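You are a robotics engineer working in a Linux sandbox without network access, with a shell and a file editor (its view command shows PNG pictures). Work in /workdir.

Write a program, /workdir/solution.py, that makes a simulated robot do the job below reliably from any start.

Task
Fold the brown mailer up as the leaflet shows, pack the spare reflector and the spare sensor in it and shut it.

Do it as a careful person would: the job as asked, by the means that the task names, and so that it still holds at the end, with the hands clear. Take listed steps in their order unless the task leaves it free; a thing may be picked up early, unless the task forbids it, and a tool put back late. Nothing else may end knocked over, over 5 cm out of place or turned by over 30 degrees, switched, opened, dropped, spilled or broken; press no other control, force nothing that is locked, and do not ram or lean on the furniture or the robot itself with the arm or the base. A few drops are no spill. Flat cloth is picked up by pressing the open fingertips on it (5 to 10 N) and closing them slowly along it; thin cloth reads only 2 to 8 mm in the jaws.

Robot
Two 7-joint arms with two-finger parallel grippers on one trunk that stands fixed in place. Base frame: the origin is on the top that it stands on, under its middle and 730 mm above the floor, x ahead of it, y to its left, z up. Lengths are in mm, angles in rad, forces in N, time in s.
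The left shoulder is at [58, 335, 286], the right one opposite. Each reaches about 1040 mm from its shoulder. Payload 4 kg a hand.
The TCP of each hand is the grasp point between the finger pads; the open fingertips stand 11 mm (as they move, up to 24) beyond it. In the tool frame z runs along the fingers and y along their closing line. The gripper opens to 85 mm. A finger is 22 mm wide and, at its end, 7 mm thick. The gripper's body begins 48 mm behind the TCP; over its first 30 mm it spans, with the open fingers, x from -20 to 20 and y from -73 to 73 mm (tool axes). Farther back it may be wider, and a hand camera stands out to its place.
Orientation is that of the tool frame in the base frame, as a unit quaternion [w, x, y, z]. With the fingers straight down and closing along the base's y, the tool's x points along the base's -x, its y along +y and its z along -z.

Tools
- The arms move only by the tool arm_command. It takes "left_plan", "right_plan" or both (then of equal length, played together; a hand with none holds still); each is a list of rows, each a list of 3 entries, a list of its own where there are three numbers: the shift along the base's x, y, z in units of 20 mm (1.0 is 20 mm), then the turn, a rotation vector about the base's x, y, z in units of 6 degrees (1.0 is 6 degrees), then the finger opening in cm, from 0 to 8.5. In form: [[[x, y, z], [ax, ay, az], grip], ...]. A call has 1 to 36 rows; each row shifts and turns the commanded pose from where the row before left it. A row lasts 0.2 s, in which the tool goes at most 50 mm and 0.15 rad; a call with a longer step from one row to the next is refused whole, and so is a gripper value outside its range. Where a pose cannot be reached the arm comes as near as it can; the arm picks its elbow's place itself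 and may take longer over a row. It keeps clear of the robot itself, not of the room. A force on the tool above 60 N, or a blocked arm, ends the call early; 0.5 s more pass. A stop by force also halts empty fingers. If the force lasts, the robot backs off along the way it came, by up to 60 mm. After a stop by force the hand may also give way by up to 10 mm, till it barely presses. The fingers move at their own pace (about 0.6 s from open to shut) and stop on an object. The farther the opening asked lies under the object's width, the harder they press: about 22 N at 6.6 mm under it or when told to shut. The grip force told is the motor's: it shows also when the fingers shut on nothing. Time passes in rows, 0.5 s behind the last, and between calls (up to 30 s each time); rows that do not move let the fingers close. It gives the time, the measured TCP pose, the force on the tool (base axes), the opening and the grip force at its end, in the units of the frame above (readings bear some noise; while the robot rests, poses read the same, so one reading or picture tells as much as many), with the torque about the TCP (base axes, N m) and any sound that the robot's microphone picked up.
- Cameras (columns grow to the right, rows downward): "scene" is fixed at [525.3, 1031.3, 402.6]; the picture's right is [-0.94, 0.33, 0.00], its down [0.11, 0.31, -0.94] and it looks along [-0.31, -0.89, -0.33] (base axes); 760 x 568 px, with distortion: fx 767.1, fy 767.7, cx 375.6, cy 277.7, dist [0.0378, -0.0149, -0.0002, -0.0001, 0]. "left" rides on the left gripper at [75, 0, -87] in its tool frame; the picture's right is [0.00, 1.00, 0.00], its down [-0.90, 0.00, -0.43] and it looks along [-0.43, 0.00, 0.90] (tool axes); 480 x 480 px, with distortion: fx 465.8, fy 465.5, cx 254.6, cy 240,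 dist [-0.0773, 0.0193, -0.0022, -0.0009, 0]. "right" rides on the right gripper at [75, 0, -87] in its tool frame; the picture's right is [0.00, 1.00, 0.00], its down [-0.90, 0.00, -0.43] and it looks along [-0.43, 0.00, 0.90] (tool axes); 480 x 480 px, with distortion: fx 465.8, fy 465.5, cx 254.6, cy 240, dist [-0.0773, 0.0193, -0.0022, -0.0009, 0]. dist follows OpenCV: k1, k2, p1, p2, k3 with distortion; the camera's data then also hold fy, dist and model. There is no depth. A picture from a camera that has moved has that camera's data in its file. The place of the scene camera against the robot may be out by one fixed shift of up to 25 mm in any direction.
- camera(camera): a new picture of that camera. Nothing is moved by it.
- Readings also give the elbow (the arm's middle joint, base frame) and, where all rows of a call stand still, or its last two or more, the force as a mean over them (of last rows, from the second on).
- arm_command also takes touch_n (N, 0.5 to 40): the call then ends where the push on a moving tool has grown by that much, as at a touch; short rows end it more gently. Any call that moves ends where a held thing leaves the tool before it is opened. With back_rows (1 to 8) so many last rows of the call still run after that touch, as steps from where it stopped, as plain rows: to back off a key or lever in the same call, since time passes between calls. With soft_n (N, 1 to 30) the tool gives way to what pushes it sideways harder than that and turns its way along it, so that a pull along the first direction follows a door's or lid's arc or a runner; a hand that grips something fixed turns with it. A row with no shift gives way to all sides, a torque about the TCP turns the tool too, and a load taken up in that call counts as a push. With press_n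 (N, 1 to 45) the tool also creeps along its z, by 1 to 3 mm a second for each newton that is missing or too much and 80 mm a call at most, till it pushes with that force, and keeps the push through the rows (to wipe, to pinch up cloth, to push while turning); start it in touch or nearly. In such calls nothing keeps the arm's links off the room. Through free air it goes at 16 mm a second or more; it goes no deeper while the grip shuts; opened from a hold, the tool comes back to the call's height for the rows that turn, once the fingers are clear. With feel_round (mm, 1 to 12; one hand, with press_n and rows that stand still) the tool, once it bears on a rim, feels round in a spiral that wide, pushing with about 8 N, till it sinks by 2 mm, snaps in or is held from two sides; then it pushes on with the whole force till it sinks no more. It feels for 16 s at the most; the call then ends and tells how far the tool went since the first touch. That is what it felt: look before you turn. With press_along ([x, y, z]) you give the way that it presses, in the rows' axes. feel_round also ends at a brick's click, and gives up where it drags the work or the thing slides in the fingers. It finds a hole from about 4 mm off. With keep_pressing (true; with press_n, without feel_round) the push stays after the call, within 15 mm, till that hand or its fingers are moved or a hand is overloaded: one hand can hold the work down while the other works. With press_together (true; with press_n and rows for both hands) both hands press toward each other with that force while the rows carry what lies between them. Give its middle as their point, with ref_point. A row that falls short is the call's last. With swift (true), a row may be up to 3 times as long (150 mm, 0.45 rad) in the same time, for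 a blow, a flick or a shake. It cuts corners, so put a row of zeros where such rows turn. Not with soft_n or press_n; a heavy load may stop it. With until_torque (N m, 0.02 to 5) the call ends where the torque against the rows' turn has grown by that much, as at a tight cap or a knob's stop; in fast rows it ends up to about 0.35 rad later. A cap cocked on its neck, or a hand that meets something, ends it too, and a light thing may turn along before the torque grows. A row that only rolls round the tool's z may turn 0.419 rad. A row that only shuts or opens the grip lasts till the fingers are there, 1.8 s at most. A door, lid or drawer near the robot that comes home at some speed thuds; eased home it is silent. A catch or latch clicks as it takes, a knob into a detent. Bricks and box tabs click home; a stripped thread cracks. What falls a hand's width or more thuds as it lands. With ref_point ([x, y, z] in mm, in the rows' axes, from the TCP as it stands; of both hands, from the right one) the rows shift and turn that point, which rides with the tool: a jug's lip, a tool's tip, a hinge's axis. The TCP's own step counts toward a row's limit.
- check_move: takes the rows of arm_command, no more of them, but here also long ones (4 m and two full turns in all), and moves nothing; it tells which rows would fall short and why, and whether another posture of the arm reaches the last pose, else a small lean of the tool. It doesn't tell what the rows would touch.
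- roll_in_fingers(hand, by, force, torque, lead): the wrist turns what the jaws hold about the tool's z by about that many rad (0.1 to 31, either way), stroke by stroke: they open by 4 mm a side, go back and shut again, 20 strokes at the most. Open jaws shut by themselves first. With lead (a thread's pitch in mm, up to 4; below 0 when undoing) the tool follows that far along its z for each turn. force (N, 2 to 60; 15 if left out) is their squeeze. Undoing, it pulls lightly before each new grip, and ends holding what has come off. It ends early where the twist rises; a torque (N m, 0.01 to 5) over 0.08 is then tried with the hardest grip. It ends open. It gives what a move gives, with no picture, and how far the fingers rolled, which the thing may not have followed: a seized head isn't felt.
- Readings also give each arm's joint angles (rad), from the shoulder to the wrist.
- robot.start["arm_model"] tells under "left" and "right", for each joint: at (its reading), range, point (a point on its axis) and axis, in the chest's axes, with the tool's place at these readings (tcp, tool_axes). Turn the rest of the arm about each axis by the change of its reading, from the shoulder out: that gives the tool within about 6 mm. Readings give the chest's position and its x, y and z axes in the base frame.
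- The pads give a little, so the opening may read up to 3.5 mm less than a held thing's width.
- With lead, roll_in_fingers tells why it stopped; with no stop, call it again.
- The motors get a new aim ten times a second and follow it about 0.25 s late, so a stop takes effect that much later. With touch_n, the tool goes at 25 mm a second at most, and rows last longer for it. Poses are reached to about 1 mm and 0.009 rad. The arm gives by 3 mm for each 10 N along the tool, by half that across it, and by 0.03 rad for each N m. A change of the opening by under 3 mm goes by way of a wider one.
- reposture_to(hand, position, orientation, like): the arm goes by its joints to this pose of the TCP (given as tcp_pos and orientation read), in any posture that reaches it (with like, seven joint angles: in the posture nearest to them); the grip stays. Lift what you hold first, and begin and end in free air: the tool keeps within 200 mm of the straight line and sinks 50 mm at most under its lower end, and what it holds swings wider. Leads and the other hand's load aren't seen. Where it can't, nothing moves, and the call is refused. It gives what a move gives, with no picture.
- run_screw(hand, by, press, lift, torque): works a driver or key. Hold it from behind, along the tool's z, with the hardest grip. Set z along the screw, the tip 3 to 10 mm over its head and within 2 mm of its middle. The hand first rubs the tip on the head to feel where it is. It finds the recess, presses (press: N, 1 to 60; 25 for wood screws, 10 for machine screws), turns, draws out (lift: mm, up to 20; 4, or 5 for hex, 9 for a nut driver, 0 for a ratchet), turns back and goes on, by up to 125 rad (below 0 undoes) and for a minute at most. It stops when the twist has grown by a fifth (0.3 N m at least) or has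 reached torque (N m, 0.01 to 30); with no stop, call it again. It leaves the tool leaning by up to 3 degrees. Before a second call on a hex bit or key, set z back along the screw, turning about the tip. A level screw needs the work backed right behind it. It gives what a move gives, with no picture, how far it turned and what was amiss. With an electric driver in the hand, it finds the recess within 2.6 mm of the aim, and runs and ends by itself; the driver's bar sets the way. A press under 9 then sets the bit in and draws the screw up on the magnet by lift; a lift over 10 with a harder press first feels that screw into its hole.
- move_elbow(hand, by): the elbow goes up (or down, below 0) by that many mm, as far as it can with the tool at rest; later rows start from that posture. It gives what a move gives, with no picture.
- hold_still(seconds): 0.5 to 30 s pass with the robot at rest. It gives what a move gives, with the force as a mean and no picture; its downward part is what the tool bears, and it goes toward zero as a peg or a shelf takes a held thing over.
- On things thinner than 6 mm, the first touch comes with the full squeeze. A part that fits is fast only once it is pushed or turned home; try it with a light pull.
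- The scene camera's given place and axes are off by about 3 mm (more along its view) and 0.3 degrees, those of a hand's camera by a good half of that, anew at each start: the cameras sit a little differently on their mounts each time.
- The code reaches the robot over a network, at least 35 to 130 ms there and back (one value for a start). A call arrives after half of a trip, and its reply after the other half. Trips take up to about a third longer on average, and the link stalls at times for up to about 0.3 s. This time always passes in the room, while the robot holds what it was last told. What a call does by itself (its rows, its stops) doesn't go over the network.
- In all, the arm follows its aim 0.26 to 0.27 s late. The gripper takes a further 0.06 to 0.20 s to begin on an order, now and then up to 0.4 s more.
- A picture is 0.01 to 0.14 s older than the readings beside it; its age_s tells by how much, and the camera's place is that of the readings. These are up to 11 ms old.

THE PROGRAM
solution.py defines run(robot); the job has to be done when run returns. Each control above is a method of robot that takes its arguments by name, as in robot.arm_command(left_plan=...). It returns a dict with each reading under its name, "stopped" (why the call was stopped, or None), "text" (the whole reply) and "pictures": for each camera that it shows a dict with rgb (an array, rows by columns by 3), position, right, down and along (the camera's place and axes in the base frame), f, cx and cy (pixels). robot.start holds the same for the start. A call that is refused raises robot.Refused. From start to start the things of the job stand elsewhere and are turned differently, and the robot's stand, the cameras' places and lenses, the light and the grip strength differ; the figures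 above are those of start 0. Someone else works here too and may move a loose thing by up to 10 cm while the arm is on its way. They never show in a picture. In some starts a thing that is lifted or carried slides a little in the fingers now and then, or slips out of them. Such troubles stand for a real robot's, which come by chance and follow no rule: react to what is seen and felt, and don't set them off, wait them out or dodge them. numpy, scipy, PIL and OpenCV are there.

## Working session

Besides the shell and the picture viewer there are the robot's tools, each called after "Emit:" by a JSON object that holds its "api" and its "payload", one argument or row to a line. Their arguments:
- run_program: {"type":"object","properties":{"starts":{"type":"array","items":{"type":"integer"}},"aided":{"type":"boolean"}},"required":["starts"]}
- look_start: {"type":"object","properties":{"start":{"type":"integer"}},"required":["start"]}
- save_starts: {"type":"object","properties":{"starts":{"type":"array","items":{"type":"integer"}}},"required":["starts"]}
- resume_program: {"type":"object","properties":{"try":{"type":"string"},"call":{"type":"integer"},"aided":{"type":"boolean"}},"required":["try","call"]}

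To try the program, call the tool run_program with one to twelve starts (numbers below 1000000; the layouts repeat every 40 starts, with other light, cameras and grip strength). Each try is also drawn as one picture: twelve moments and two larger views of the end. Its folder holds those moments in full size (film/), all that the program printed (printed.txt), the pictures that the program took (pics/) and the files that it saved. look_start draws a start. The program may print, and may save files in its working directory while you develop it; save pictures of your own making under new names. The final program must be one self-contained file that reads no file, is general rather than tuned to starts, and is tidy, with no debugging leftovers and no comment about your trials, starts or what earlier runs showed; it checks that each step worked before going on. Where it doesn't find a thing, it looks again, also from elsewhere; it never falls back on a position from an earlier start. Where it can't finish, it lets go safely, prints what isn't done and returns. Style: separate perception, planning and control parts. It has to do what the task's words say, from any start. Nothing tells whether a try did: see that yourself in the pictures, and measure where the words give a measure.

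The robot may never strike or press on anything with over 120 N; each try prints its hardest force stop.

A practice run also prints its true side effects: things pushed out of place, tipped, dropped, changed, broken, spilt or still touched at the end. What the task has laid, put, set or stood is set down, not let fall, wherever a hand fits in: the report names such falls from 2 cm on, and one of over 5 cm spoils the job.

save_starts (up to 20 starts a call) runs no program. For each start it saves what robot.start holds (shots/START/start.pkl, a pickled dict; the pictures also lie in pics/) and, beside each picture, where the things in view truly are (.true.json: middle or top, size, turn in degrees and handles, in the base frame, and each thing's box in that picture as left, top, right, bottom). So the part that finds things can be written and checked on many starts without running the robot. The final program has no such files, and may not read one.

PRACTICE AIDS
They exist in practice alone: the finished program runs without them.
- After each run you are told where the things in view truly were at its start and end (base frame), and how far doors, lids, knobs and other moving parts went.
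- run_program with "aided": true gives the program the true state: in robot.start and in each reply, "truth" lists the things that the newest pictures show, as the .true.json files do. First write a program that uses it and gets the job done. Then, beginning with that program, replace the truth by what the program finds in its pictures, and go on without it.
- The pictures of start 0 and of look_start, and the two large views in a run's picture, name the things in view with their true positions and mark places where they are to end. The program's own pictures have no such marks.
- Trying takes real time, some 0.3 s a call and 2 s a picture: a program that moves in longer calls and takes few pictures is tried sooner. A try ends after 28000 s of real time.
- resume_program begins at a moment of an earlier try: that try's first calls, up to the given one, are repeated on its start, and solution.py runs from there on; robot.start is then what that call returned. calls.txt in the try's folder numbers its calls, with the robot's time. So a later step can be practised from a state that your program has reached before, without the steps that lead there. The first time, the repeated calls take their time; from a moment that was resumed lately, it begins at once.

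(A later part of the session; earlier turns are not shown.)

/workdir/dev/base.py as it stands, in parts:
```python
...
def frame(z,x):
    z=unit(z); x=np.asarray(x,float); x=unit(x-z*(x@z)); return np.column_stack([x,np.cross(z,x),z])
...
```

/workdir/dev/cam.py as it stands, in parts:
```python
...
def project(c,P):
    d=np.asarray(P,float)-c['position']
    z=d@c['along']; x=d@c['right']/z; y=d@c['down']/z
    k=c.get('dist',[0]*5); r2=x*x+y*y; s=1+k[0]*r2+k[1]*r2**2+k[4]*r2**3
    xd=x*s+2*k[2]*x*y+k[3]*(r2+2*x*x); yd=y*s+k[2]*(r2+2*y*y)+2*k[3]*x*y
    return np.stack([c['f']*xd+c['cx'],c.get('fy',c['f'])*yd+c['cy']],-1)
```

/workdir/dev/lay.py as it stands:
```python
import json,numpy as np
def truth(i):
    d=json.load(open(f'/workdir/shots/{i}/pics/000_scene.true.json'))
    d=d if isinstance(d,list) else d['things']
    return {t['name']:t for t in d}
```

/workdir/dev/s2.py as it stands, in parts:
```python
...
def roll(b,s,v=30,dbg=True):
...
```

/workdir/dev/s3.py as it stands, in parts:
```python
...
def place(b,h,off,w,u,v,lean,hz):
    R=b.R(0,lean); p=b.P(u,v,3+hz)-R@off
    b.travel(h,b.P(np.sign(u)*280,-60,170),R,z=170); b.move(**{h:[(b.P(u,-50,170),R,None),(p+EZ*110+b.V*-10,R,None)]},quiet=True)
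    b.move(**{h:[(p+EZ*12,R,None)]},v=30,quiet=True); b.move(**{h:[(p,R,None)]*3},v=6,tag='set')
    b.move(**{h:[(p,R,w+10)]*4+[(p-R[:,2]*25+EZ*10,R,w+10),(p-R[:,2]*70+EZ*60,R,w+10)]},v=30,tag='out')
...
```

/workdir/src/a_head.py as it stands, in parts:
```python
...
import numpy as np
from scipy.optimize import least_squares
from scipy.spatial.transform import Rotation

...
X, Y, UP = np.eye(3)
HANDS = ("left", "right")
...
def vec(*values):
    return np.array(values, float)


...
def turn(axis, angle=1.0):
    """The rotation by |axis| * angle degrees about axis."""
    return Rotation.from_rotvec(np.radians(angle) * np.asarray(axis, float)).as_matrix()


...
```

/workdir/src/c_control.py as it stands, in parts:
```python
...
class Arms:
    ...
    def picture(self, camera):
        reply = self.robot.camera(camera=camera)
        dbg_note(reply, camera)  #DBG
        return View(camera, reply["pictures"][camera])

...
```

View /workdir/pics/a.png

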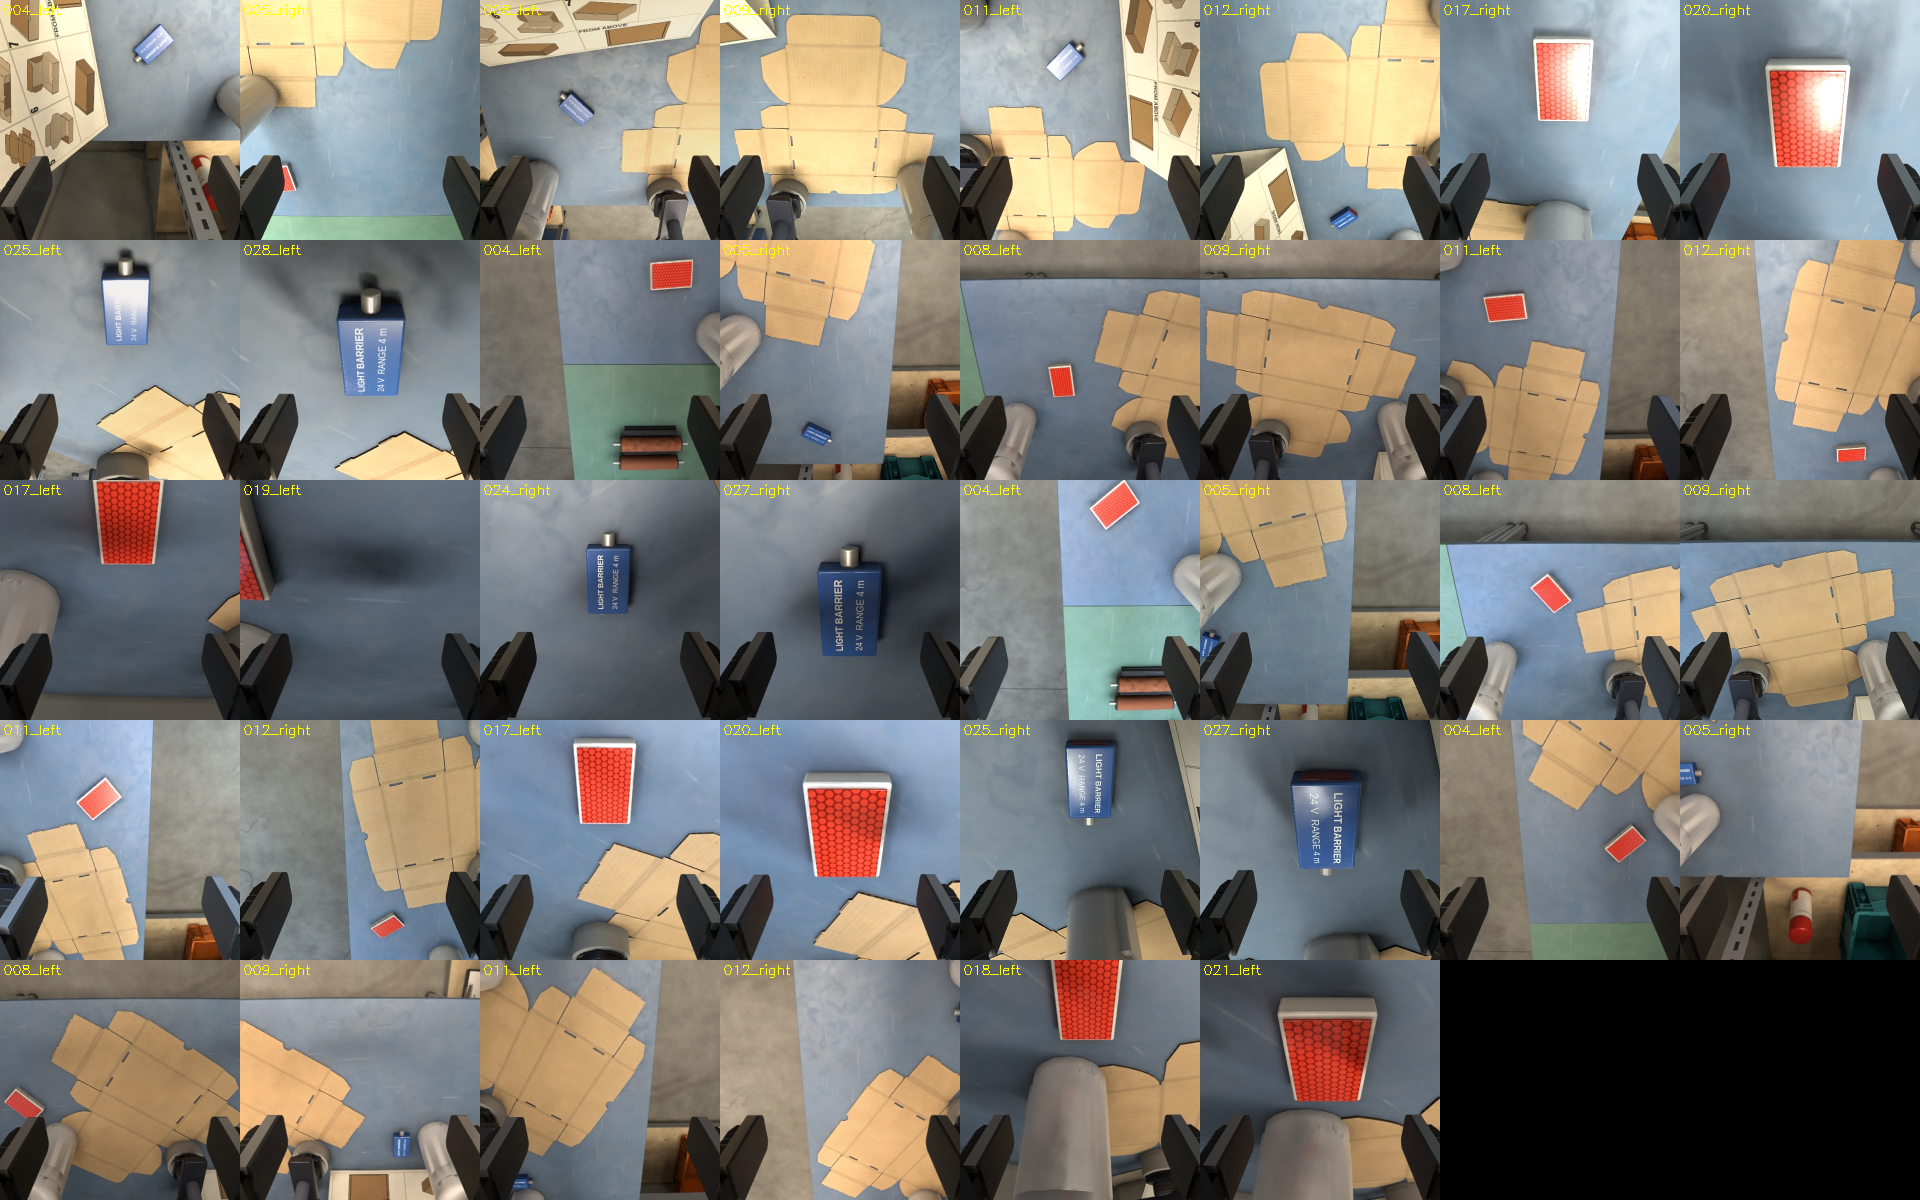

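```bash
cd /workdir; cat > src/a_model.py <<'EOF'

def mirrored(half):
    return half + [(-u, v) for u, v in half[::-1]]


def blank_panels():
    """For each panel: its parent, a point and the axis of its crease, and its outline on the flat blank."""
    panels = {
        "base": (None, (0, 0), (1, 0), mirrored([(108, -66.5), (108, 66.5)])),
        "front": ("base", (0, -66.5), (-1, 0), mirrored([(105.5, -129.5), (105.5, -66.5)])),
        "back": ("base", (0, 66.5), (1, 0), mirrored([(105.5, 66.5), (105.5, 129.5)])),
        "lid": ("back", (0, 129.5), (1, 0), mirrored([(97.5, 129.5), (97.5, 259.5)])),
        "tuck": ("lid", (0, 259.5), (1, 0), mirrored([(92.5, 259.5), (92.5, 298), (87, 310), (75, 315.5)])),
    }
    ear = [(104.5, 69.5), (163, 69.5), (167, 73.5), (167, 111.5), (142, 125), (104.5, 127.5)]
    wing = [(96.5, 131), (104, 132.5), (116, 138.5), (126, 148.5), (138, 165.5), (151, 186), (151, 233), (96.5, 252.5)]
    for side in (1, -1):
        for name, parent, crease, outline in (
                ("back ear", "back", 104.5, ear),
                ("front ear", "front", 104.5, [(u, -v) for u, v in ear[::-1]]),
                ("outer", "base", 108, [(108, -66.5), (114, -68), (171, -68), (171, 68), (114, 68), (108, 66.5)]),
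                ("top", ("outer", side), 171, [(171, -64), (178, -64), (178, 64), (171, 64)]),
                ("inner", ("top", side), 178, [(178, -64), (239, -61), (239, 61), (178, 64)]),
                ("wing", "lid", 96.5, wing)):
            panels[name, side] = parent, (side * crease, 0), (0, -side), [(side * u, v) for u, v in outline][::side]
    return {name: (parent, vec(*point, CARD / 2), vec(*axis, 0), np.array([(u, v, CARD / 2) for u, v in outline]))
            for name, (parent, point, axis, outline) in panels.items()}


CARD = 3.0
PANELS = blank_panels()


class Mailer:
    """Where the mailer's base lies ("x", "y", "yaw"), and by how much each panel is folded."""

    def __init__(self, values):
        self.values = {**dict.fromkeys(list(PANELS)[1:], 0.0), **values}
        self.origin = vec(self["x"], self["y"], 0)
        self.frame = turn(UP, self["yaw"])
        self.u, self.v = self.frame[:, 0], self.frame[:, 1]

    def __getitem__(self, name):
        return self.values[name]

    def changed(self, values):
        return Mailer({**self.values, **values})

    def point(self, u, v, z):
        return self.origin + self.frame @ vec(u, v, z)

    def tool(self, azimuth, forward=0.0, left=0.0):
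        """A tool frame as tool() gives it, with the front wall's side taken for +x."""
        return turn(UP, self["yaw"] - 90) @ tool(azimuth, forward, left)

    def placements(self):
        """For each panel, the rotation and shift that take it from the flat blank to its place."""
        placed = {"base": (self.frame, self.origin)}
        for name, (parent, point, axis, _) in list(PANELS.items())[1:]:
            rotation, shift = placed[parent]
            fold = turn(axis, self[name])
            placed[name] = rotation @ fold, shift + rotation @ (point - fold @ point)
        return placed

    def outlines(self):
        return {name: PANELS[name][3] @ rotation.T + shift for name, (rotation, shift) in self.placements().items()}

EOF
cat > dev/data.py <<'EOF'
import json,glob,os,cv2,numpy as np,pickle
def load(path):
    c=json.load(open(path[:-4]+'.json'))
    c={k:(np.array(v) if isinstance(v,list) else v) for k,v in c.items()}
    c['rgb']=cv2.imread(path)[...,::-1].copy(); return c
def shots(run):
    """[(camera, picture, truth, at, file)] for the pictures that the program took"""
    F=sorted([f for f in glob.glob(f'/workdir/runs/{run}/pics/*.png') if not os.path.basename(f).startswith('000_')],key=lambda f:int(os.path.basename(f).split('_')[0]))
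    J=[json.loads(l) for l in open(f'/workdir/runs/{run}/shots.jsonl')]
    F=F[len(F)-len(J):] if len(F)>len(J) else F
    return [(j['camera'],load(f),j['truth'],j,f) for f,j in zip(F,J)]
TN={'front':'front wall','back':'back wall','lid':'lid','tuck':'tuck flap'}
for s,n in((1,'right'),(-1,'left')):
    for a,b in(('front ear','front ear'),('back ear','back ear'),('outer','outer wall'),('top','wall top'),('inner','inner wall'),('wing','lid wing')): TN[a,s]=n+' '+b
def true_values(T):
    t=T['brown mailer']; v=dict(x=t['centre'][0],y=t['centre'][1],yaw=t['yaw'])
    for k,n in TN.items():
        if 'brown mailer '+n in T: v[k]=T['brown mailer '+n]['now']
    return v
def build(*parts):
    G={}
    for p in parts: exec(compile(open(f'/workdir/src/{p}.py').read(),p,'exec'),G)
    return G
EOF
cat > dev/t_col.py <<'EOF'
import sys; sys.path.insert(0,'dev')
from data import *; from cam import project
G=build('a_head','a_model'); globals().update(G)
for s in (3,9,11,12,22,23):
  for cam,p,T,j,f in shots(f'040_start{s}')[:8:1]:
    m=Mailer(true_values(T)); mask=np.zeros((480,480),np.uint8)
    for o in m.outlines().values():
        if ((o-p['position'])@p['along']).min()>50: cv2.fillPoly(mask,[project(p,o).astype(np.int32)],1)
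    mask[300:]=0
    rgb=p['rgb'].astype(float); e=cv2.erode(mask,np.ones((9,9)))>0; ring=(cv2.dilate(mask,np.ones((41,41)))>0)&(cv2.dilate(mask,np.ones((11,11)))==0); ring[290:]=0
    if e.sum()<500: continue
    w=(rgb[...,0]-rgb[...,2])/(rgb[...,0]+rgb[...,2]+1); g=(2*rgb[...,1]-rgb[...,0]-rgb[...,2])/(rgb[...,0]+rgb[...,2]+1)
    print(s,cam[0],np.median(rgb[e],0),np.median(rgb[ring],0),'w',np.percentile(w[e],[10,50,90]).round(2),np.percentile(w[ring],[10,50,80]).round(2),'g',np.median(g[e]).round(2),np.median(g[ring]).round(2))
EOF
python3 dev/t_col.py
```

```text
3 l [196. 162. 120.] [111. 124. 140.] w [0.23 0.24 0.25] [-0.13 -0.11 -0.1 ] g 0.03 -0.01
3 l [181. 149. 109.] [108. 120. 135.] w [0.23 0.25 0.26] [-0.13 -0.11 -0.09] g 0.03 -0.01
3 r [184. 153. 112.] [127. 141. 156.] w [0.23 0.24 0.25] [-0.13 -0.1  -0.09] g 0.04 -0.0
3 l [183. 151. 111.] [105. 116. 130.] w [0.23 0.24 0.25] [-0.14 -0.11 -0.1 ] g 0.03 -0.01
3 r [204. 171. 127.] [124. 139. 155.] w [0.22 0.23 0.25] [-0.16 -0.11 -0.09] g 0.03 -0.0
3 r [208. 177. 135.] [130. 143. 158.] w [0.2  0.21 0.22] [-0.11 -0.1  -0.09] g 0.03 -0.01
3 r [197. 166. 126.] [119. 132. 147.] w [0.17 0.21 0.23] [-0.12 -0.11 -0.09] g 0.03 -0.01
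9 r [255. 230. 165.] [156. 166. 174.] w [0.18 0.21 0.26] [-0.1  -0.08 -0.06] g 0.09 0.02
9 l [236. 203. 146.] [164. 172. 176.] w [0.18 0.23 0.28] [-0.04 -0.03 -0.01] g 0.06 0.01
9 r [245. 206. 145.] [153. 170. 179.] w [0.22 0.25 0.27] [-0.09 -0.07 -0.06] g 0.06 0.03
9 l [255. 226. 164.] [171. 183. 191.] w [0.19 0.21 0.26] [-0.06 -0.05 -0.04] g 0.08 0.01
9 r [254. 225. 161.] [144. 165. 177.] w [0.19 0.22 0.27] [-0.11 -0.09 -0.07] g 0.08 0.03
11 l [239. 200. 145.] [155. 165. 176.] w [0.23 0.24 0.25] [-0.07 -0.06 -0.05] g 0.04 0.0
11 r [254. 213. 150.] [159. 171. 180.] w [0.22 0.26 0.28] [-0.07 -0.06 -0.04] g 0.05 0.01
11 l [242. 199. 140.] [152. 166. 179.] w [0.24 0.26 0.28] [-0.1  -0.07  0.14] g 0.04 0.01
11 r [243. 207. 151.] [133. 144. 153.] w [0.19 0.23 0.26] [-0.1  -0.06  0.07] g 0.05 0.01
11 l [240. 200. 144.] [141. 152. 163.] w [0.22 0.25 0.27] [-0.09 -0.08 -0.07] g 0.04 0.0
11 r [255. 222. 160.] [170. 175. 182.] w [0.18 0.23 0.27] [-0.07 -0.04  0.06] g 0.07 0.01
12 r [233. 185. 129.] [133. 144. 154.] w [0.25 0.28 0.29] [-0.1  -0.07 -0.04] g 0.03 0.0
12 l [191. 153. 107.] [116. 126. 139.] w [0.27 0.28 0.29] [-0.11 -0.09 -0.08] g 0.03 -0.01
12 r [197. 157. 110.] [118. 127. 137.] w [0.27 0.29 0.3 ] [-0.11 -0.08 -0.06] g 0.02 -0.0
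12 l [195. 157. 112.] [112. 122. 135.] w [0.26 0.27 0.28] [-0.1  -0.09 -0.08] g 0.02 -0.01
12 r [215. 171. 118.] [162. 170. 180.] w [0.27 0.29 0.3 ] [-0.09 -0.05 -0.04] g 0.03 -0.0
12 l [160. 128.  89.] [ 87.  97. 110.] w [0.27 0.28 0.3 ] [-0.12 -0.12 -0.11] g 0.02 -0.01
22 r [193. 163. 117.] [125. 140. 142.] w [0.22 0.25 0.26] [-0.14 -0.11  0.  ] g 0.05 0.02
22 l [233. 197. 146.] [124. 147. 172.] w [0.21 0.23 0.24] [-0.17 -0.16 -0.15] g 0.04 -0.01
22 r [211. 179. 132.] [120. 142. 161.] w [0.2  0.23 0.25] [-0.18 -0.15 -0.13] g 0.05 0.01
22 l [233. 196. 147.] [131. 154. 178.] w [0.21 0.22 0.23] [-0.16 -0.14 -0.13] g 0.03 -0.01
22 r [188. 159. 114.] [129. 147. 164.] w [0.21 0.24 0.26] [-0.15 -0.11 -0.09] g 0.05 0.01
22 l [233. 198. 151.] [124. 146. 172.] w [0.2  0.21 0.22] [-0.18 -0.16 -0.15] g 0.03 -0.01
23 l [202. 160. 112.] [134. 141. 142.] w [0.26 0.29 0.3 ] [-0.07 -0.05 -0.04] g 0.03 -0.0
23 l [171. 135.  92.] [104. 112. 120.] w [0.28 0.3  0.31] [-0.09 -0.07 -0.05] g 0.03 0.0
23 r [240. 186. 128.] [136. 145. 154.] w [0.29 0.31 0.31] [-0.08 -0.05 -0.04] g 0.01 -0.0
23 l [191. 152. 106.] [132. 139. 147.] w [0.27 0.29 0.3 ] [-0.06 -0.05 -0.04] g 0.03 -0.0
23 r [214. 166. 113.] [119. 128. 137.] w [0.28 0.3  0.32] [-0.08 -0.06 -0.05] g 0.02 -0.0
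23 l [183. 146. 107.] [105. 109. 111.] w [0.08 0.29 0.3 ] [-0.08 -0.08  0.07] g 0.02 -0.0
```

```bash
cd /workdir; python3 - <<'EOF'
s=open('src/a_head.py').read()
s=s.replace("    return Rotation.from_rotvec(np.radians(angle) * np.asarray(axis, float)).as_matrix()","    return cv2.Rodrigues(np.radians(angle) * np.asarray(axis, float))[0]")
s=s.replace("from scipy.optimize import least_squares\n","")
open('src/a_head.py','w').write(s)
EOF
cat > src/b_see.py <<'EOF'

# ------------------------------------------------------------------------------------------
# Perception
# ------------------------------------------------------------------------------------------

CARD_TINT = vec(1.0, 0.82, 0.595)
MOUNT_ERROR = vec(1.7, 1.7, 2.5, 0.18, 0.18, 0.18)


class View:
    """A picture with its camera. mount corrects the camera's place and axes, gain its colour cast."""

    def __init__(self, camera, picture, mount=np.zeros(6), gain=np.ones(3)):
        self.camera, self.picture = camera, picture
        self.given = vec(*picture["position"]), np.column_stack([picture[k] for k in ("right", "down", "along")])
        self.set_mount(mount)
        self.set_gain(gain)

    def set_mount(self, mount):
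        position, axes = self.given
        self.position, self.axes = position + axes @ mount[:3], axes @ turn(mount[3:])

    def set_gain(self, gain):
        self.rgb = (np.asarray(self.picture["rgb"]) * gain).astype(np.float32)
        red, green, blue = np.moveaxis(np.log(cv2.GaussianBlur(self.rgb, (0, 0), 0.8) + 4), 2, 0)
        self.warmth, self.greenness = red - blue, green - (red + blue) / 2
        lit = self.rgb.max(2) > 30
        self.card = lit & (self.warmth > 0.3) & (self.warmth < 0.85) & (abs(self.greenness - 0.07) < 0.13)
        self.blue = lit & (self.warmth < -0.03) & (abs(self.greenness) < 0.1)

    def project(self, points):
        """Pixels of points; far outside the picture for those that the camera does not face."""
        local = (points - self.position) @ self.axes
        depth = np.maximum(local[..., 2], 1)
        x, y = local[..., 0] / depth, local[..., 1] / depth
        k1, k2, p1, p2, k3 = self.picture.get("dist", np.zeros(5))
        r2 = np.minimum(x * x + y * y, 1)
        radial = 1 + r2 * (k1 + r2 * (k2 + r2 * k3))
        near = r2 < 1
        column = x * radial + near * (2 * p1 * x * y + p2 * (r2 + 2 * x * x))
        row = y * radial + near * (2 * p2 * x * y + p1 * (r2 + 2 * y * y))
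        focus = self.picture["f"], self.picture.get("fy", self.picture["f"])
        return np.stack([column, row], -1) * focus + (self.picture["cx"], self.picture["cy"])

    def sample(self, image, pixels, outside=0.0):
        pixels = np.clip(pixels, -1e4, 1e4).astype(np.float32)
        return cv2.remap(image.astype(np.float32), pixels[..., 0], pixels[..., 1], cv2.INTER_LINEAR,
                         borderValue=(outside,) * 4)

    def on_plane(self, image, grid, height, outside=0.0):
        """The image as it lies on the level plane at that height."""
        return self.sample(image, self.project(grid.points + height * UP), outside)

    def fill(self, polygons, shrink=1):
        """The mask of these flat polygons in space."""
        mask = np.zeros(np.array(self.card.shape) // shrink, np.uint8)
        for polygon in polygons:
            pixels = (np.clip(self.project(polygon), -2e4, 2e4) + 0.5) / shrink - 0.5
            cv2.fillPoly(mask, [np.round(pixels * 8).astype(np.int32)], 1, shift=3)
        return mask


class Grid:
    """Square cells on the bench's plane; rows go along y and columns along x."""

    def __init__(self, centre, half, cell):
        self.cell = cell
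        self.corner = vec(*centre[:2]) - half
        xs, ys = (self.corner[k] + cell * np.arange(int(2 * half[k] / cell) + 1) for k in (0, 1))
        self.points = np.stack([*np.meshgrid(xs, ys), np.zeros((len(ys), len(xs)))], -1)

    def cells(self, points):
        return (np.asarray(points)[..., :2] - self.corner) / self.cell

    def fill(self, polygons):
        mask = np.zeros(self.points.shape[:2], np.uint8)
        for polygon in polygons:
            cv2.fillPoly(mask, [np.round(self.cells(polygon) * 8).astype(np.int32)], 1, shift=3)
        return mask


BENCH = Grid((250, 0), vec(500, 900), 5)


def search_blank(views):
    """The flat blank's rough place from anywhere on the bench, and the share of it that shows as card."""
    card = sum(view.on_plane(view.card, BENCH, CARD) for view in views)
    blue = sum(view.on_plane(view.blue, BENCH, CARD) for view in views)
    evidence = ((card - blue) / np.maximum(card + blue, 1) - 0.2 * (card + blue < 0.5)).astype(np.float32)
    window, best = Grid((0, 0), vec(350, 350), BENCH.cell), (-1, None)
    for yaw in range(-180, 180, 3):
        shape = window.fill(Mailer({"x": 0, "y": 0, "yaw": yaw}).outlines().values()).astype(np.float32)
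        score = cv2.filter2D(evidence, -1, shape / shape.sum(), borderType=cv2.BORDER_CONSTANT)
        row, column = np.unravel_index(score.argmax(), score.shape)
        if score[row, column] > best[0]:
            x, y, _ = BENCH.points[row, column]
            best = score[row, column], Mailer({"x": x, "y": y, "yaw": yaw})
    return best[1], best[0]


def cut_edges():
    """Points along the cut edges of the flat blank: the panel's number, the point, the outward direction."""
    outlines = [panel[3][:, :2].astype(np.float32) for panel in PANELS.values()]
    edges = []
    for number, outline in enumerate(outlines):
        for a, b in zip(outline, np.roll(outline, -1, 0)):
            length = np.linalg.norm(b - a)
            outward = vec(b[1] - a[1], a[0] - b[0]) / length
            for point in np.linspace(a, b, int(length // 7) + 2)[1:-1]:
                beyond = tuple(map(float, point + 0.7 * outward))
                if all(cv2.pointPolygonTest(other, beyond, False) < 0 for other in outlines):
                    edges.append((number, vec(*point, CARD / 2), vec(*outward, 0)))
    return tuple(map(np.array, zip(*edges)))


EDGE_PANEL, EDGE_POINT, EDGE_OUTWARD = cut_edges()


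def place_points(mailer, panels, points):
    rotations, shifts = map(np.array, zip(*mailer.placements().values()))
    return np.einsum("nij,nj->ni", rotations[panels], points) + shifts[panels]


def hidden(mailer, eye, points, own=-1):
    """Which points lie behind a panel other than their own, as seen from eye."""
    covered = np.zeros(len(points), bool)
    for number, (name, (rotation, shift)) in enumerate(mailer.placements().items()):
        start, ends = (eye - shift) @ rotation, (points - shift) @ rotation
        rise = ends[:, 2] - start[2]
        share = (CARD / 2 - start[2]) / np.where(abs(rise) < 1e-6, 1e-6, rise)
        hits = start[:2] + share[:, None] * (ends[:, :2] - start[:2])
        outline = PANELS[name][3][:, :2]
        sides, offsets = np.roll(outline, -1, 0) - outline, hits[:, None] - outline
        inside = (sides[:, 0] * offsets[..., 1] - sides[:, 1] * offsets[..., 0] > 0).all(1)
        covered |= inside & (share > 0) & (share < 1) & (own != number)
    return covered


def match_edges(view, mailer, reach):
    """Where the picture shows the mailer's edges, within reach mm of where they are expected."""
    middle = place_points(mailer, EDGE_PANEL, EDGE_POINT)
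    normal = place_points(mailer, EDGE_PANEL, EDGE_POINT + UP) - middle
    sight = view.position - middle
    distance = np.linalg.norm(sight, axis=1)
    facing = (sight * normal).sum(1) / distance
    local = EDGE_POINT + np.sign(facing)[:, None] * UP * CARD / 2
    points = place_points(mailer, EDGE_PANEL, local)
    pixels = view.project(points)
    along = view.project(place_points(mailer, EDGE_PANEL, local + np.cross(UP, EDGE_OUTWARD))) - pixels
    outward = view.project(place_points(mailer, EDGE_PANEL, local + EDGE_OUTWARD)) - pixels
    across = along[:, ::-1] * (1, -1) / (np.linalg.norm(along, axis=1, keepdims=True) + 1e-9)
    across *= np.sign((across * outward).sum(1, keepdims=True))
    scale = view.picture["f"] / distance
    steps = np.arange(-24, 24.1, 0.5)
    lines = pixels[:, None] + steps[:, None] * across[:, None]
    tan = view.sample(view.rgb[..., 0] - view.rgb[..., 2], lines, np.nan)
    card = view.sample(view.card, lines)
    drop = np.zeros_like(tan)
    drop[:, 6:-2] = (tan[:, 4:-4] - tan[:, 8:]) / np.maximum(tan[:, :-8], 15) * (card[:, :-8] > 0.9)
    drop = np.nan_to_num(drop)
    offset = abs(steps) / np.maximum(reach * scale, 2.5)[:, None]
    peak = np.clip((drop * (offset < 1) * (1 - 0.4 * offset ** 2)).argmax(1), 1, len(steps) - 2)
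    before, top, after = (drop[np.arange(len(peak)), peak + k] for k in (-1, 0, 1))
    found = steps[peak] + 0.25 * (before - after) / np.minimum(before - 2 * top + after, -1e-6)
    good = (top > 0.25) & (top >= before) & (top >= after) & (abs(facing) > 0.12)
    good &= ~hidden(mailer, view.position, points, EDGE_PANEL)
    return EDGE_PANEL[good], local[good], (pixels + found[:, None] * across)[good], across[good] / scale[good, None]


def refine_mailer(views, mailer, spread, reaches=(8, 5, 3, 2), mounts=None):
    """Fits the values named in spread to the edges seen; with mounts, also the cameras' mounts.

    Returns the mailer and how uncertain each of these values remains."""
    names, cameras = list(spread), list(mounts or ())
    prior = np.concatenate([[mailer[name] for name in names]] + [np.zeros(6) for _ in cameras])
    sigma = np.concatenate([list(spread.values())] + [MOUNT_ERROR for _ in cameras])
    values = np.concatenate([prior[:len(names)]] + [mounts[camera] for camera in cameras])

    def apply(values):
        for camera, mount in zip(cameras, values[len(names):].reshape(-1, 6)):
            mounts[camera] = mount
            for view in views:
                if view.camera == camera:
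                    view.set_mount(mount)
        return mailer.changed(dict(zip(names, values)))

    def errors(values, matches):
        fitted = apply(values)
        return np.concatenate([((view.project(place_points(fitted, panels, local)) - target) * across).sum(1)
                               for view, (panels, local, target, across) in zip(views, matches)])

    for reach in reaches:
        matches = [match_edges(view, apply(values), reach) for view in views]
        error = errors(values, matches)
        slopes = np.column_stack([(errors(values + 0.01 * step, matches) - error) / 0.01
                                  for step in np.eye(len(values))])
        change = np.zeros(len(values))
        for width in reach * vec(1, 0.6, 0.4, 0.3, 0.3):
            weight = 0.3 / (1 + ((error + slopes @ change) / width) ** 2) ** 2
            certainty = slopes.T @ (slopes * weight[:, None]) + np.diag(sigma ** -2.0)
            change = np.linalg.solve(certainty, (prior - values) / sigma ** 2 - slopes.T @ (weight * error))
        values = values + change
    DBG_FIT[:] = [error + slopes @ change]  #DBG
    return apply(values), dict(zip(names, np.sqrt(np.diag(np.linalg.inv(certainty)))))

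EOF
cat >> src/dbg.py <<'EOF'
DBG_FIT=[]
EOF
cat > dev/t_flat.py <<'EOF'
import sys,time; sys.path.insert(0,'dev')
from data import *
G=build('a_head','a_model','dbg','b_see'); globals().update(G)
def exact(T):
    # least squares on all rounded true points
    from scipy.optimize import least_squares
    v=true_values(T); L={'front wall':(0,-66.5),'back wall':(0,66.5),'lid':(0,129.5),'tuck flap':(0,259.5)}
    for s,n in((1,'right'),(-1,'left')): L.update({n+' outer wall':(s*108,0),n+' wall top':(s*171,0),n+' inner wall':(s*178,0)})
    L={k:p for k,p in L.items() if 'brown mailer '+k in T}
    def r(q):
        m=Mailer(dict(x=q[0],y=q[1],yaw=q[2])); return np.concatenate([m.point(*p,0)[:2]-T['brown mailer '+k]['pivot'][:2] for k,p in L.items()]+[q[:2]-T['brown mailer']['centre'][:2]])
    return least_squares(r,[v['x'],v['y'],v['yaw']]).x
if __name__=='__main__':
  np.set_printoptions(precision=2)
  for s in (3,9,11,12,22,23):
    S=shots(f'040_start{s}')[:6]; V=[View(c,p) for c,p,*_ in S]; q=exact(S[-1][2]); t=time.time()
    m,sc=search_blank(V); g=lambda m:np.array([m['x'],m['y'],m['yaw']])
    print(s,q,'coarse',g(m)-q,round(sc,2),round(time.time()-t,1))
    sp=dict(x=10,y=10,yaw=3)
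    m,u=refine_mailer(V,m,sp,(15,8,5)); print('  joint',g(m)-q,np.std(DBG_FIT[0]).round(2))
    print('  single',*[g(refine_mailer([v],m,sp,(6,4,2))[0])-q for v in V])
    M={h:np.zeros(6) for h in HANDS}; m,u=refine_mailer(V,m,sp,(6,4,3,2),M); print('  calib',g(m)-q,np.median(abs(DBG_FIT[0])).round(2),len(DBG_FIT[0]),M,np.array(list(u.values())),round(time.time()-t,1))
    print('  single',*[g(refine_mailer([v],m,sp,(6,4,2))[0])-q for v in V])
EOF
python3 dev/t_flat.py
```

```text
3 [ 176.73   94.39 -115.4 ] coarse [-1.73 -4.39  1.4 ] 0.91 1.4
  joint [-0.33 -0.64  0.09] 1.38
  single [1.16 1.53 0.15] [-0.33 -0.64  0.09] [-1.05  0.47  0.05] [2.87 0.19 0.01] [-0.68 -0.67  0.02] [ 1.46 -2.95 -0.06]
  calib [-0.   -0.03  0.07] 0.24 641 {'left': array([ 0.07, -0.34, -2.32,  0.05,  0.08, -0.05]), 'right': array([ 0.65,  1.67,  3.14, -0.1 ,  0.01, -0.04])} [0.21 0.3  0.08] 2.3
  single [-0.04  0.45  0.09] [-0.   -0.03  0.07] [0.05 0.13 0.06] [-0.57 -0.73  0.1 ] [0.05 0.1  0.08] [ 0.12 -0.93  0.03]
9 [ 129.52 -120.99  -90.76] coarse [ 0.48 -4.01  0.76] 0.95 1.4
  joint [-0.19  1.12 -0.33] 1.71
  single [-0.19  1.12 -0.33] [-0.74 -0.71 -0.22] [ 0.16 -2.09  0.24] [-0.25  2.64 -0.26] [ 4.71 -1.68  0.22] [ 2.74  1.26 -0.2 ]
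  calib [ 0.74  0.18 -0.13] 0.22 565 {'left': array([-1.16, -0.39,  0.25,  0.09, -0.18,  0.14]), 'right': array([ 1.21, -0.32,  0.71,  0.1 ,  0.07, -0.07])} [0.19 0.34 0.08] 2.5
  single [ 0.74  0.18 -0.13] [ 0.73  0.13 -0.14] [ 0.46  1.36 -0.05] [ 0.68  0.25 -0.13] [ 0.92  0.33 -0.04] [ 0.74 -0.17 -0.14]
11 [219.19 -35.33  90.56] coarse [-4.19  0.33 -0.56] 0.82 1.3
  joint [-1.79  0.51  0.26] 1.79
  single [ 0.26  1.91 -0.19] [ 0.86  1.54 -0.06] [-1.23  3.72  0.04] [ 1.64 -1.65 -0.19] [-2.71  0.31 -0.01] [-2.33 -1.44 -0.05]
  calib [-0.31  0.91 -0.01] 0.26 614 {'left': array([ 0.97, -0.4 ,  2.88,  0.1 ,  0.14, -0.09]), 'right': array([-0.84,  0.94,  3.57, -0.02, -0.08, -0.01])} [0.18 0.26 0.05] 2.2
  single [-0.62  1.56 -0.04] [-0.19 -0.64 -0.06] [-0.29  1.37  0.06] [-0.2   0.53 -0.07] [-0.26  1.09  0.  ] [-0.11  0.63 -0.11]
12 [ 228.78 -112.56   76.84] coarse [1.22 2.56 1.16] 0.81 1.4
  joint [ 0.48 -0.14  0.23] 1.06
  single [ 0.48 -0.14  0.23] [-0.13  0.22  0.51] [0.15 0.72 0.26] [0.83 0.09 0.11] [ 0.83 -0.68  0.31] [-0.03  0.15  0.1 ]
  calib [ 0.4  -0.11  0.01] 0.22 683 {'left': array([ 1.02, -0.57,  2.44,  0.13, -0.  ,  0.1 ]), 'right': array([-0.01,  0.2 , -2.78, -0.05, -0.05,  0.09])} [0.17 0.22 0.07] 2.4
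  single [ 0.4  -0.11  0.01] [ 0.15 -0.4   0.04] [0.46 0.37 0.03] [ 0.4  -0.24  0.01] [0.86 1.47 0.04] [ 0.39 -0.11 -0.01]
22 [ 184.   -117.33  102.87] coarse [ 1.   -2.67 -0.87] 0.74 1.6
  joint [ 0.47 -0.64  0.15] 1.53
  single [ 0.47 -0.64  0.15] [-0.67  0.73  0.35] [-2.05  3.68 -0.05] [ 2.08 -0.71  0.02] [-2.6  -2.23 -0.09] [ 0.12 -1.77 -0.02]
  calib [ 0.13 -0.52 -0.01] 0.24 599 {'left': array([ 1.08, -0.39, -0.28,  0.11,  0.13, -0.02]), 'right': array([-0.3 ,  1.44, -2.23, -0.06,  0.05,  0.03])} [0.2  0.36 0.09] 2.9
  single [ 0.13 -0.52 -0.01] [ 0.11 -1.02  0.04] [-0.3   1.31 -0.  ] [ 0.2  -0.41 -0.01] [ 0.16 -0.54  0.01] [ 0.06 -0.57 -0.02]
23 [198.33  88.67  57.94] coarse [-3.33 -3.67 -0.94] 0.98 1.5
  joint [ 0.06 -0.94  0.02] 1.36
  single [1.28 1.45 0.09] [ 0.06 -0.94  0.02] [-1.64  0.5   0.12] [-0.15 -1.16 -0.05] [ 0.12 -2.5   0.17] [ 0.7  -0.75  0.03]
  calib [ 0.27 -0.59  0.01] 0.16 618 {'left': array([ 0.23, -0.73,  0.95,  0.18,  0.06,  0.05]), 'right': array([0.21, 0.4 , 1.5 , 0.  , 0.03, 0.03])} [0.2  0.28 0.07] 2.7
  single [ 0.41 -0.58  0.06] [ 0.27 -0.59  0.01] [ 0.37 -0.43  0.04] [-0.43 -1.68 -0.05] [ 0.36 -0.5   0.02] [ 0.21 -0.75 -0.02]
```

```bash
cd /workdir; cat > dev/t_mos.py <<'EOF'
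import sys,time; sys.path.insert(0,'dev')
from t_flat import *
acc=[];res={}
k=4
vv,uu=np.meshgrid(np.arange(-140,325,1/k),np.arange(255,-20,-1/k))
for s in (3,9,11,12,22,23):
    S=shots(f'040_start{s}')[:6]; V=[View(c,p) for c,p,*_ in S]; q=exact(S[-1][2])
    m=Mailer(dict(x=q[0],y=q[1],yaw=q[2])); M={h:np.zeros(6) for h in HANDS}; m,u=refine_mailer(V,m,dict(x=.3,y=.3,yaw=.1),(6,4,3,2),M)
    for v in V:
        for sg in(1,-1):
            P=m.origin+sg*uu[...,None]*m.u+vv[...,None]*m.v+3*UP; px=v.project(P)
            im=v.sample(v.rgb,px,np.nan); ok=(px[...,1]<300)|(abs(px[...,0]-254)<130); im[~ok]=np.nan
            c=v.sample(v.card,px)>0.9
            if (c&ok).sum()>20000: acc.append((im*(np.array([220,180,130])/np.nanmedian(im[c&ok],0))).astype(np.float16))
A=np.stack(acc); out=np.zeros(A.shape[1:],np.float32)
for i in range(0,len(out),50): out[i:i+50]=np.nanmedian(A[:,i:i+50].astype(np.float32),0)
im=np.clip(np.nan_to_num(out),0,255).astype(np.uint8).copy()
for n,(pa,pv,ax,o) in PANELS.items():
    cv2.polylines(im,[np.round(np.c_[(o[:,1]+140)*k,(255-o[:,0])*k]).astype(np.int32)],True,(255,0,0),1)
cv2.imwrite('pics/a.png',im[...,::-1]); np.save('/tmp/mos.npy',out)
EOF
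python3 dev/t_mos.py 2>&1 | tail -3
```

```text
(no output)
```

View /workdir/pics/a.png

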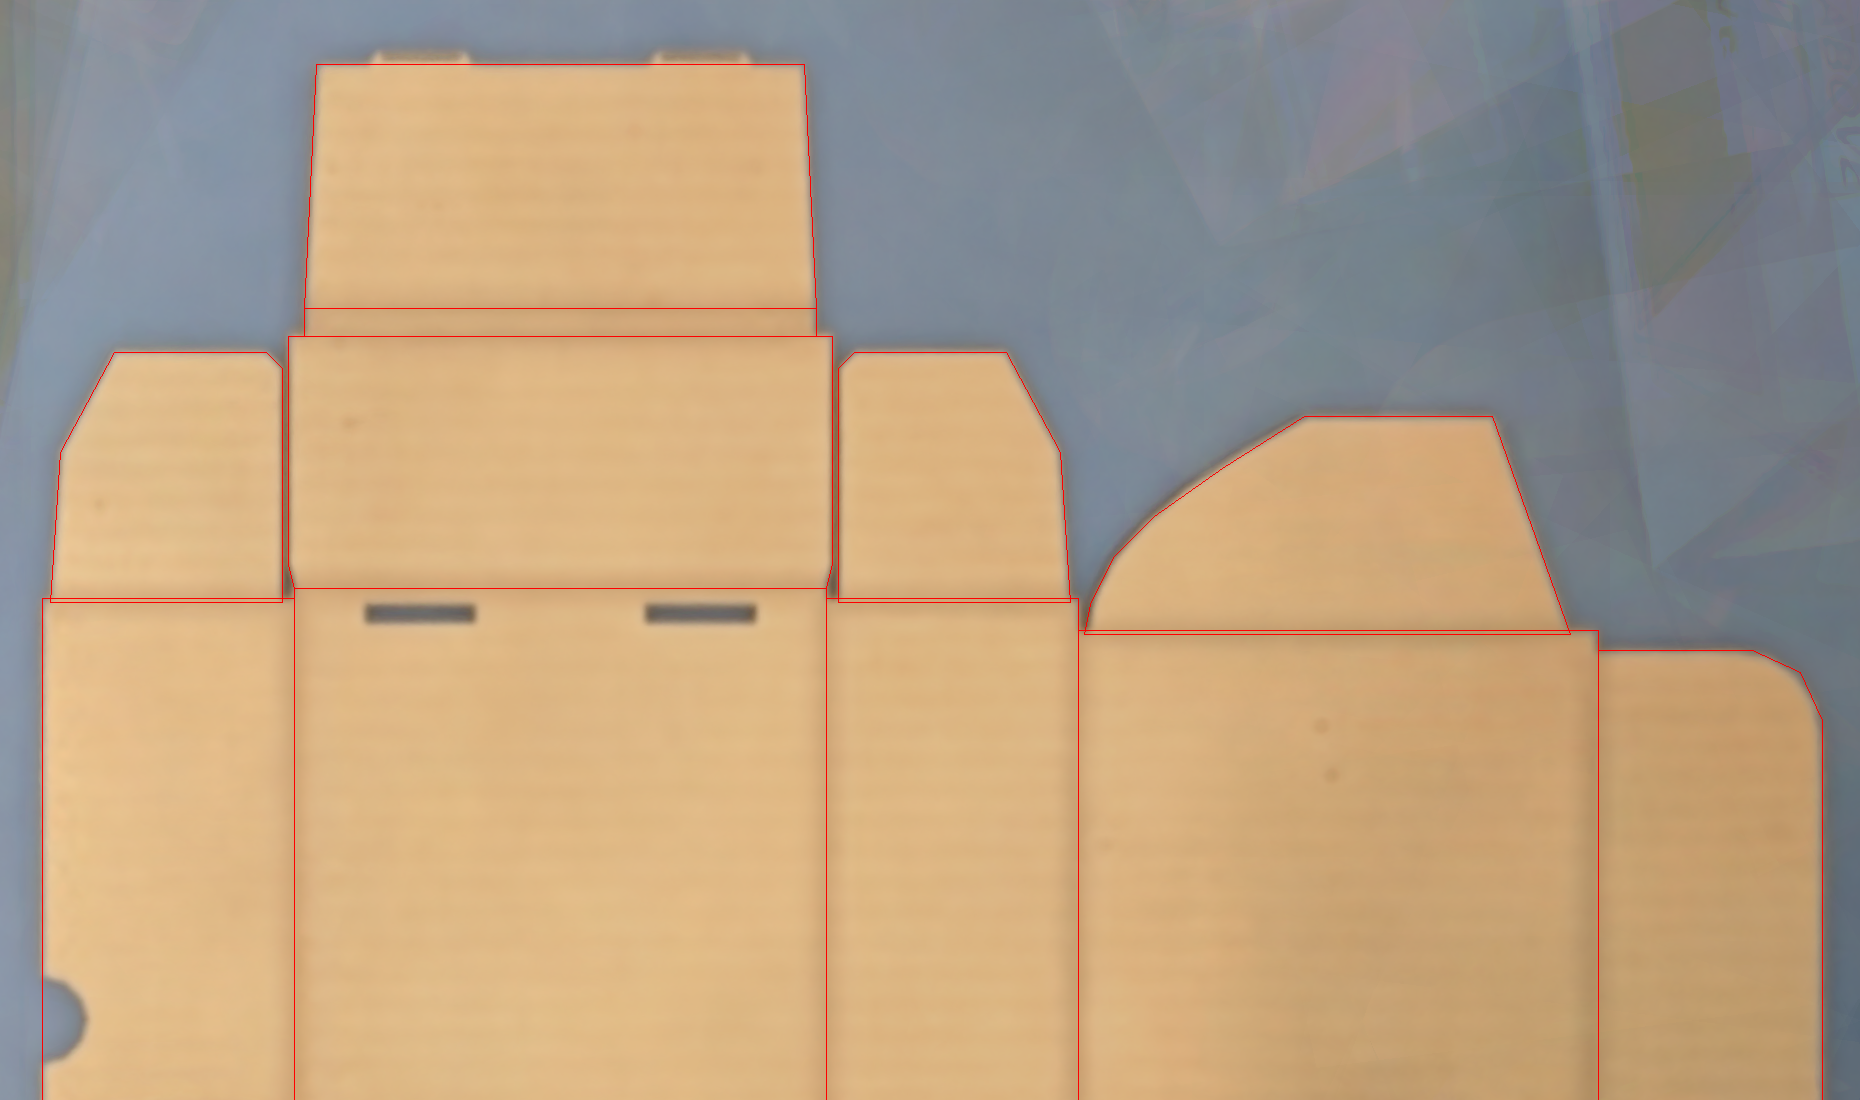

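```bash
cd /workdir; python3 - <<'EOF'
s=open('src/b_see.py').read()
s=s.replace("""                if all(cv2.pointPolygonTest(other, beyond, False) < 0 for other in outlines):
                    edges.append((number, vec(*point, CARD / 2), vec(*outward, 0)))
""","""                u, v = abs(point)
                tab_or_notch = (u > 238 and 20 < v < 50) or (u < 14 and v < 135)
                if not tab_or_notch and all(cv2.pointPolygonTest(other, beyond, False) < 0 for other in outlines):
                    edges.append((number, vec(*point, CARD / 2), vec(*outward, 0)))
    for side in (1, -1):
        for v in (-44, -38, -32, -26, 26, 32, 38, 44):
            edges += [(0, vec(side * u, v, CARD / 2), side * way * X) for u, way in ((99.5, 1), (104, -1))]
""")
s=s.replace('"""Points along the cut edges of the flat blank:','"""Points along the flat blank\'s cut edges and slots:')
open('src/b_see.py','w').write(s)
EOF
python3 dev/t_flat.py | grep -A1 calib | cut -c1-170; python3 - <<'EOF'
import sys; sys.path.insert(0,'/workdir/dev')
from lay import truth
for i in range(40):
    T=truth(i); f=lambda n:(f"{T[n]['centre'][0]:.0f},{T[n]['centre'][1]:.0f},{T[n]['yaw']:.0f}" if n in T else '-')
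    print(i,f('brown mailer'),'|',f('spare reflector'),'|',f('spare sensor'),'|',[ (k,T[k].get('centre')) for k in T if not k.startswith(('brown','spare'))][:3] if i in(0,3,9) else '')
EOF
```

```text
  calib [0.03 0.08 0.05] 0.21 737 {'left': array([ 0.12, -0.42, -2.4 ,  0.04,  0.08, -0.04]), 'right': array([ 0.17,  1.71,  2.67, -0.1 ,  0.02,  0.01])} [0.18 0.23 0.07]
  single [-0.06  0.27  0.11] [0.03 0.08 0.05] [0.09 0.1  0.07] [-0.07 -0.01 -0.  ] [0.04 0.15 0.06] [ 0.81 -0.73 -0.03]
--
  calib [ 0.8   0.35 -0.16] 0.27 665 {'left': array([-0.89, -0.33, -0.43,  0.12, -0.17,  0.19]), 'right': array([ 1.14, -0.27,  0.56,  0.09,  0.07, -0.02])} [0.16 0.26 0.
  single [ 0.8   0.35 -0.16] [ 0.91  0.29 -0.19] [ 0.67  0.83 -0.02] [ 0.69  0.45 -0.19] [ 1.15  0.57 -0.06] [ 0.8  -0.06 -0.17]
--
  calib [-0.32  0.77 -0.03] 0.25 683 {'left': array([ 1.01, -0.44,  2.71,  0.09,  0.14, -0.09]), 'right': array([-0.87,  1.12,  3.13, -0.  , -0.09, -0.03])} [0.17 0.23 0.
  single [-0.45  1.48  0.  ] [-0.5  -0.6  -0.05] [-0.38  1.18  0.02] [-0.25  0.57 -0.06] [-0.27  0.95 -0.  ] [-0.17  0.69 -0.06]
--
  calib [ 0.39 -0.1   0.01] 0.24 801 {'left': array([ 0.79, -0.15,  2.2 ,  0.15,  0.01,  0.09]), 'right': array([-0.02,  0.2 , -2.88, -0.05, -0.05,  0.1 ])} [0.16 0.19 0.
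  single [ 0.39 -0.1   0.01] [ 0.19 -0.24  0.04] [ 0.06  0.28 -0.02] [ 0.39 -0.21 -0.  ] [0.72 1.11 0.05] [ 0.42 -0.11 -0.02]
--
  calib [ 0.3  -0.22 -0.08] 0.24 711 {'left': array([ 1.38, -0.72, -1.6 ,  0.13,  0.16,  0.04]), 'right': array([-0.26,  1.58, -2.47, -0.04,  0.02,  0.11])} [0.18 0.25 0.
  single [ 0.3  -0.22 -0.08] [ 0.21 -0.63 -0.04] [ 0.09  0.47 -0.04] [ 0.32 -0.15 -0.11] [ 0.37  0.01 -0.04] [ 0.25 -0.47 -0.09]
--
  calib [ 0.29 -0.69  0.03] 0.18 710 {'left': array([ 0.18, -0.67,  0.88,  0.18,  0.07,  0.03]), 'right': array([0.09, 0.34, 0.96, 0.01, 0.02, 0.04])} [0.18 0.22 0.07] 2.
  single [ 0.36 -0.67  0.08] [ 0.29 -0.69  0.03] [ 0.35 -0.47  0.06] [-0.11 -1.26 -0.07] [ 0.43 -0.58  0.06] [ 0.37 -0.9  -0.04]
0 258,75,58 | 244,467,-116 | 95,-134,-32 | []
1 258,-129,106 | 48,200,-154 | 272,-446,-43 | 
2 209,-46,68 | 187,277,-41 | 290,-343,-157 | 
3 177,94,-115 | 163,-202,-124 | 313,363,-155 | [('leaflet', [496.0, 413.0, 133.0])]
4 202,122,54 | 192,409,178 | 98,-193,-145 | 
5 275,-140,80 | 343,246,114 | 260,-510,31 | 
6 254,68,56 | 290,352,-95 | 150,-247,-73 | 
7 280,50,72 | 181,340,-16 | 208,-265,-126 | 
8 229,-67,81 | 305,293,6 | 151,-409,-141 | 
9 130,-121,-91 | 82,-558,98 | 257,226,43 | [('leaflet', [473.0, 209.0, 133.0]), ('rusty roller', [165.0, -934.0, 28.0]), ('roller cradle', [165.0, -970.0, 10.0])]
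10 227,-67,85 | 82,166,148 | 171,-426,168 | 
11 219,-35,91 | 278,355,46 | 183,-407,97 | 
12 229,-113,77 | 176,210,5 | 216,-619,-33 | 
13 170,22,84 | 248,326,-58 | 293,-332,169 | 
14 279,33,102 | 207,354,82 | 159,-261,146 | 
15 315,8,88 | 196,401,70 | 166,-242,0 | 
16 250,-128,81 | 148,209,-46 | 297,-478,-171 | 
17 240,227,111 | 316,578,54 | 75,-145,36 | 
18 211,-67,115 | 198,237,70 | - | 
19 209,-44,65 | 186,266,-73 | 289,-433,-125 | 
20 222,-104,62 | 242,184,-63 | 252,-596,-68 | 
21 280,-102,62 | 260,182,-165 | 208,-485,-14 | 
22 184,-117,103 | 245,187,39 | -7,-519,66 | 
23 198,89,58 | 164,402,45 | 44,-241,2 | 
24 214,-132,75 | 268,199,180 | 243,-549,109 | 
25 233,-36,79 | 166,251,72 | 233,-366,72 | 
26 212,-104,65 | 192,256,-45 | 255,-574,165 | 
27 229,-114,54 | 276,234,114 | 235,-492,-118 | 
28 265,1,74 | 208,393,162 | 223,-421,151 | 
29 216,4,61 | 256,285,-178 | 238,-290,-83 | 
30 259,-49,75 | 266,305,-40 | 179,-399,53 | 
31 236,-22,84 | 197,371,123 | 184,-342,25 | 
32 252,-150,55 | 57,186,77 | 202,-436,60 | 
33 256,28,56 | 269,371,109 | 191,-397,-174 | 
34 204,-77,92 | 26,144,63 | 209,-450,-130 | 
35 304,-39,75 | 206,277,-20 | 365,-398,-124 | 
36 190,-77,55 | 262,237,94 | 291,-421,-122 | 
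37 225,-83,67 | 260,292,49 | 186,-427,166 | 
38 156,-20,76 | 180,308,159 | 262,-374,111 | 
39 163,-11,69 | 198,362,-126 | 226,-341,69 | 
```

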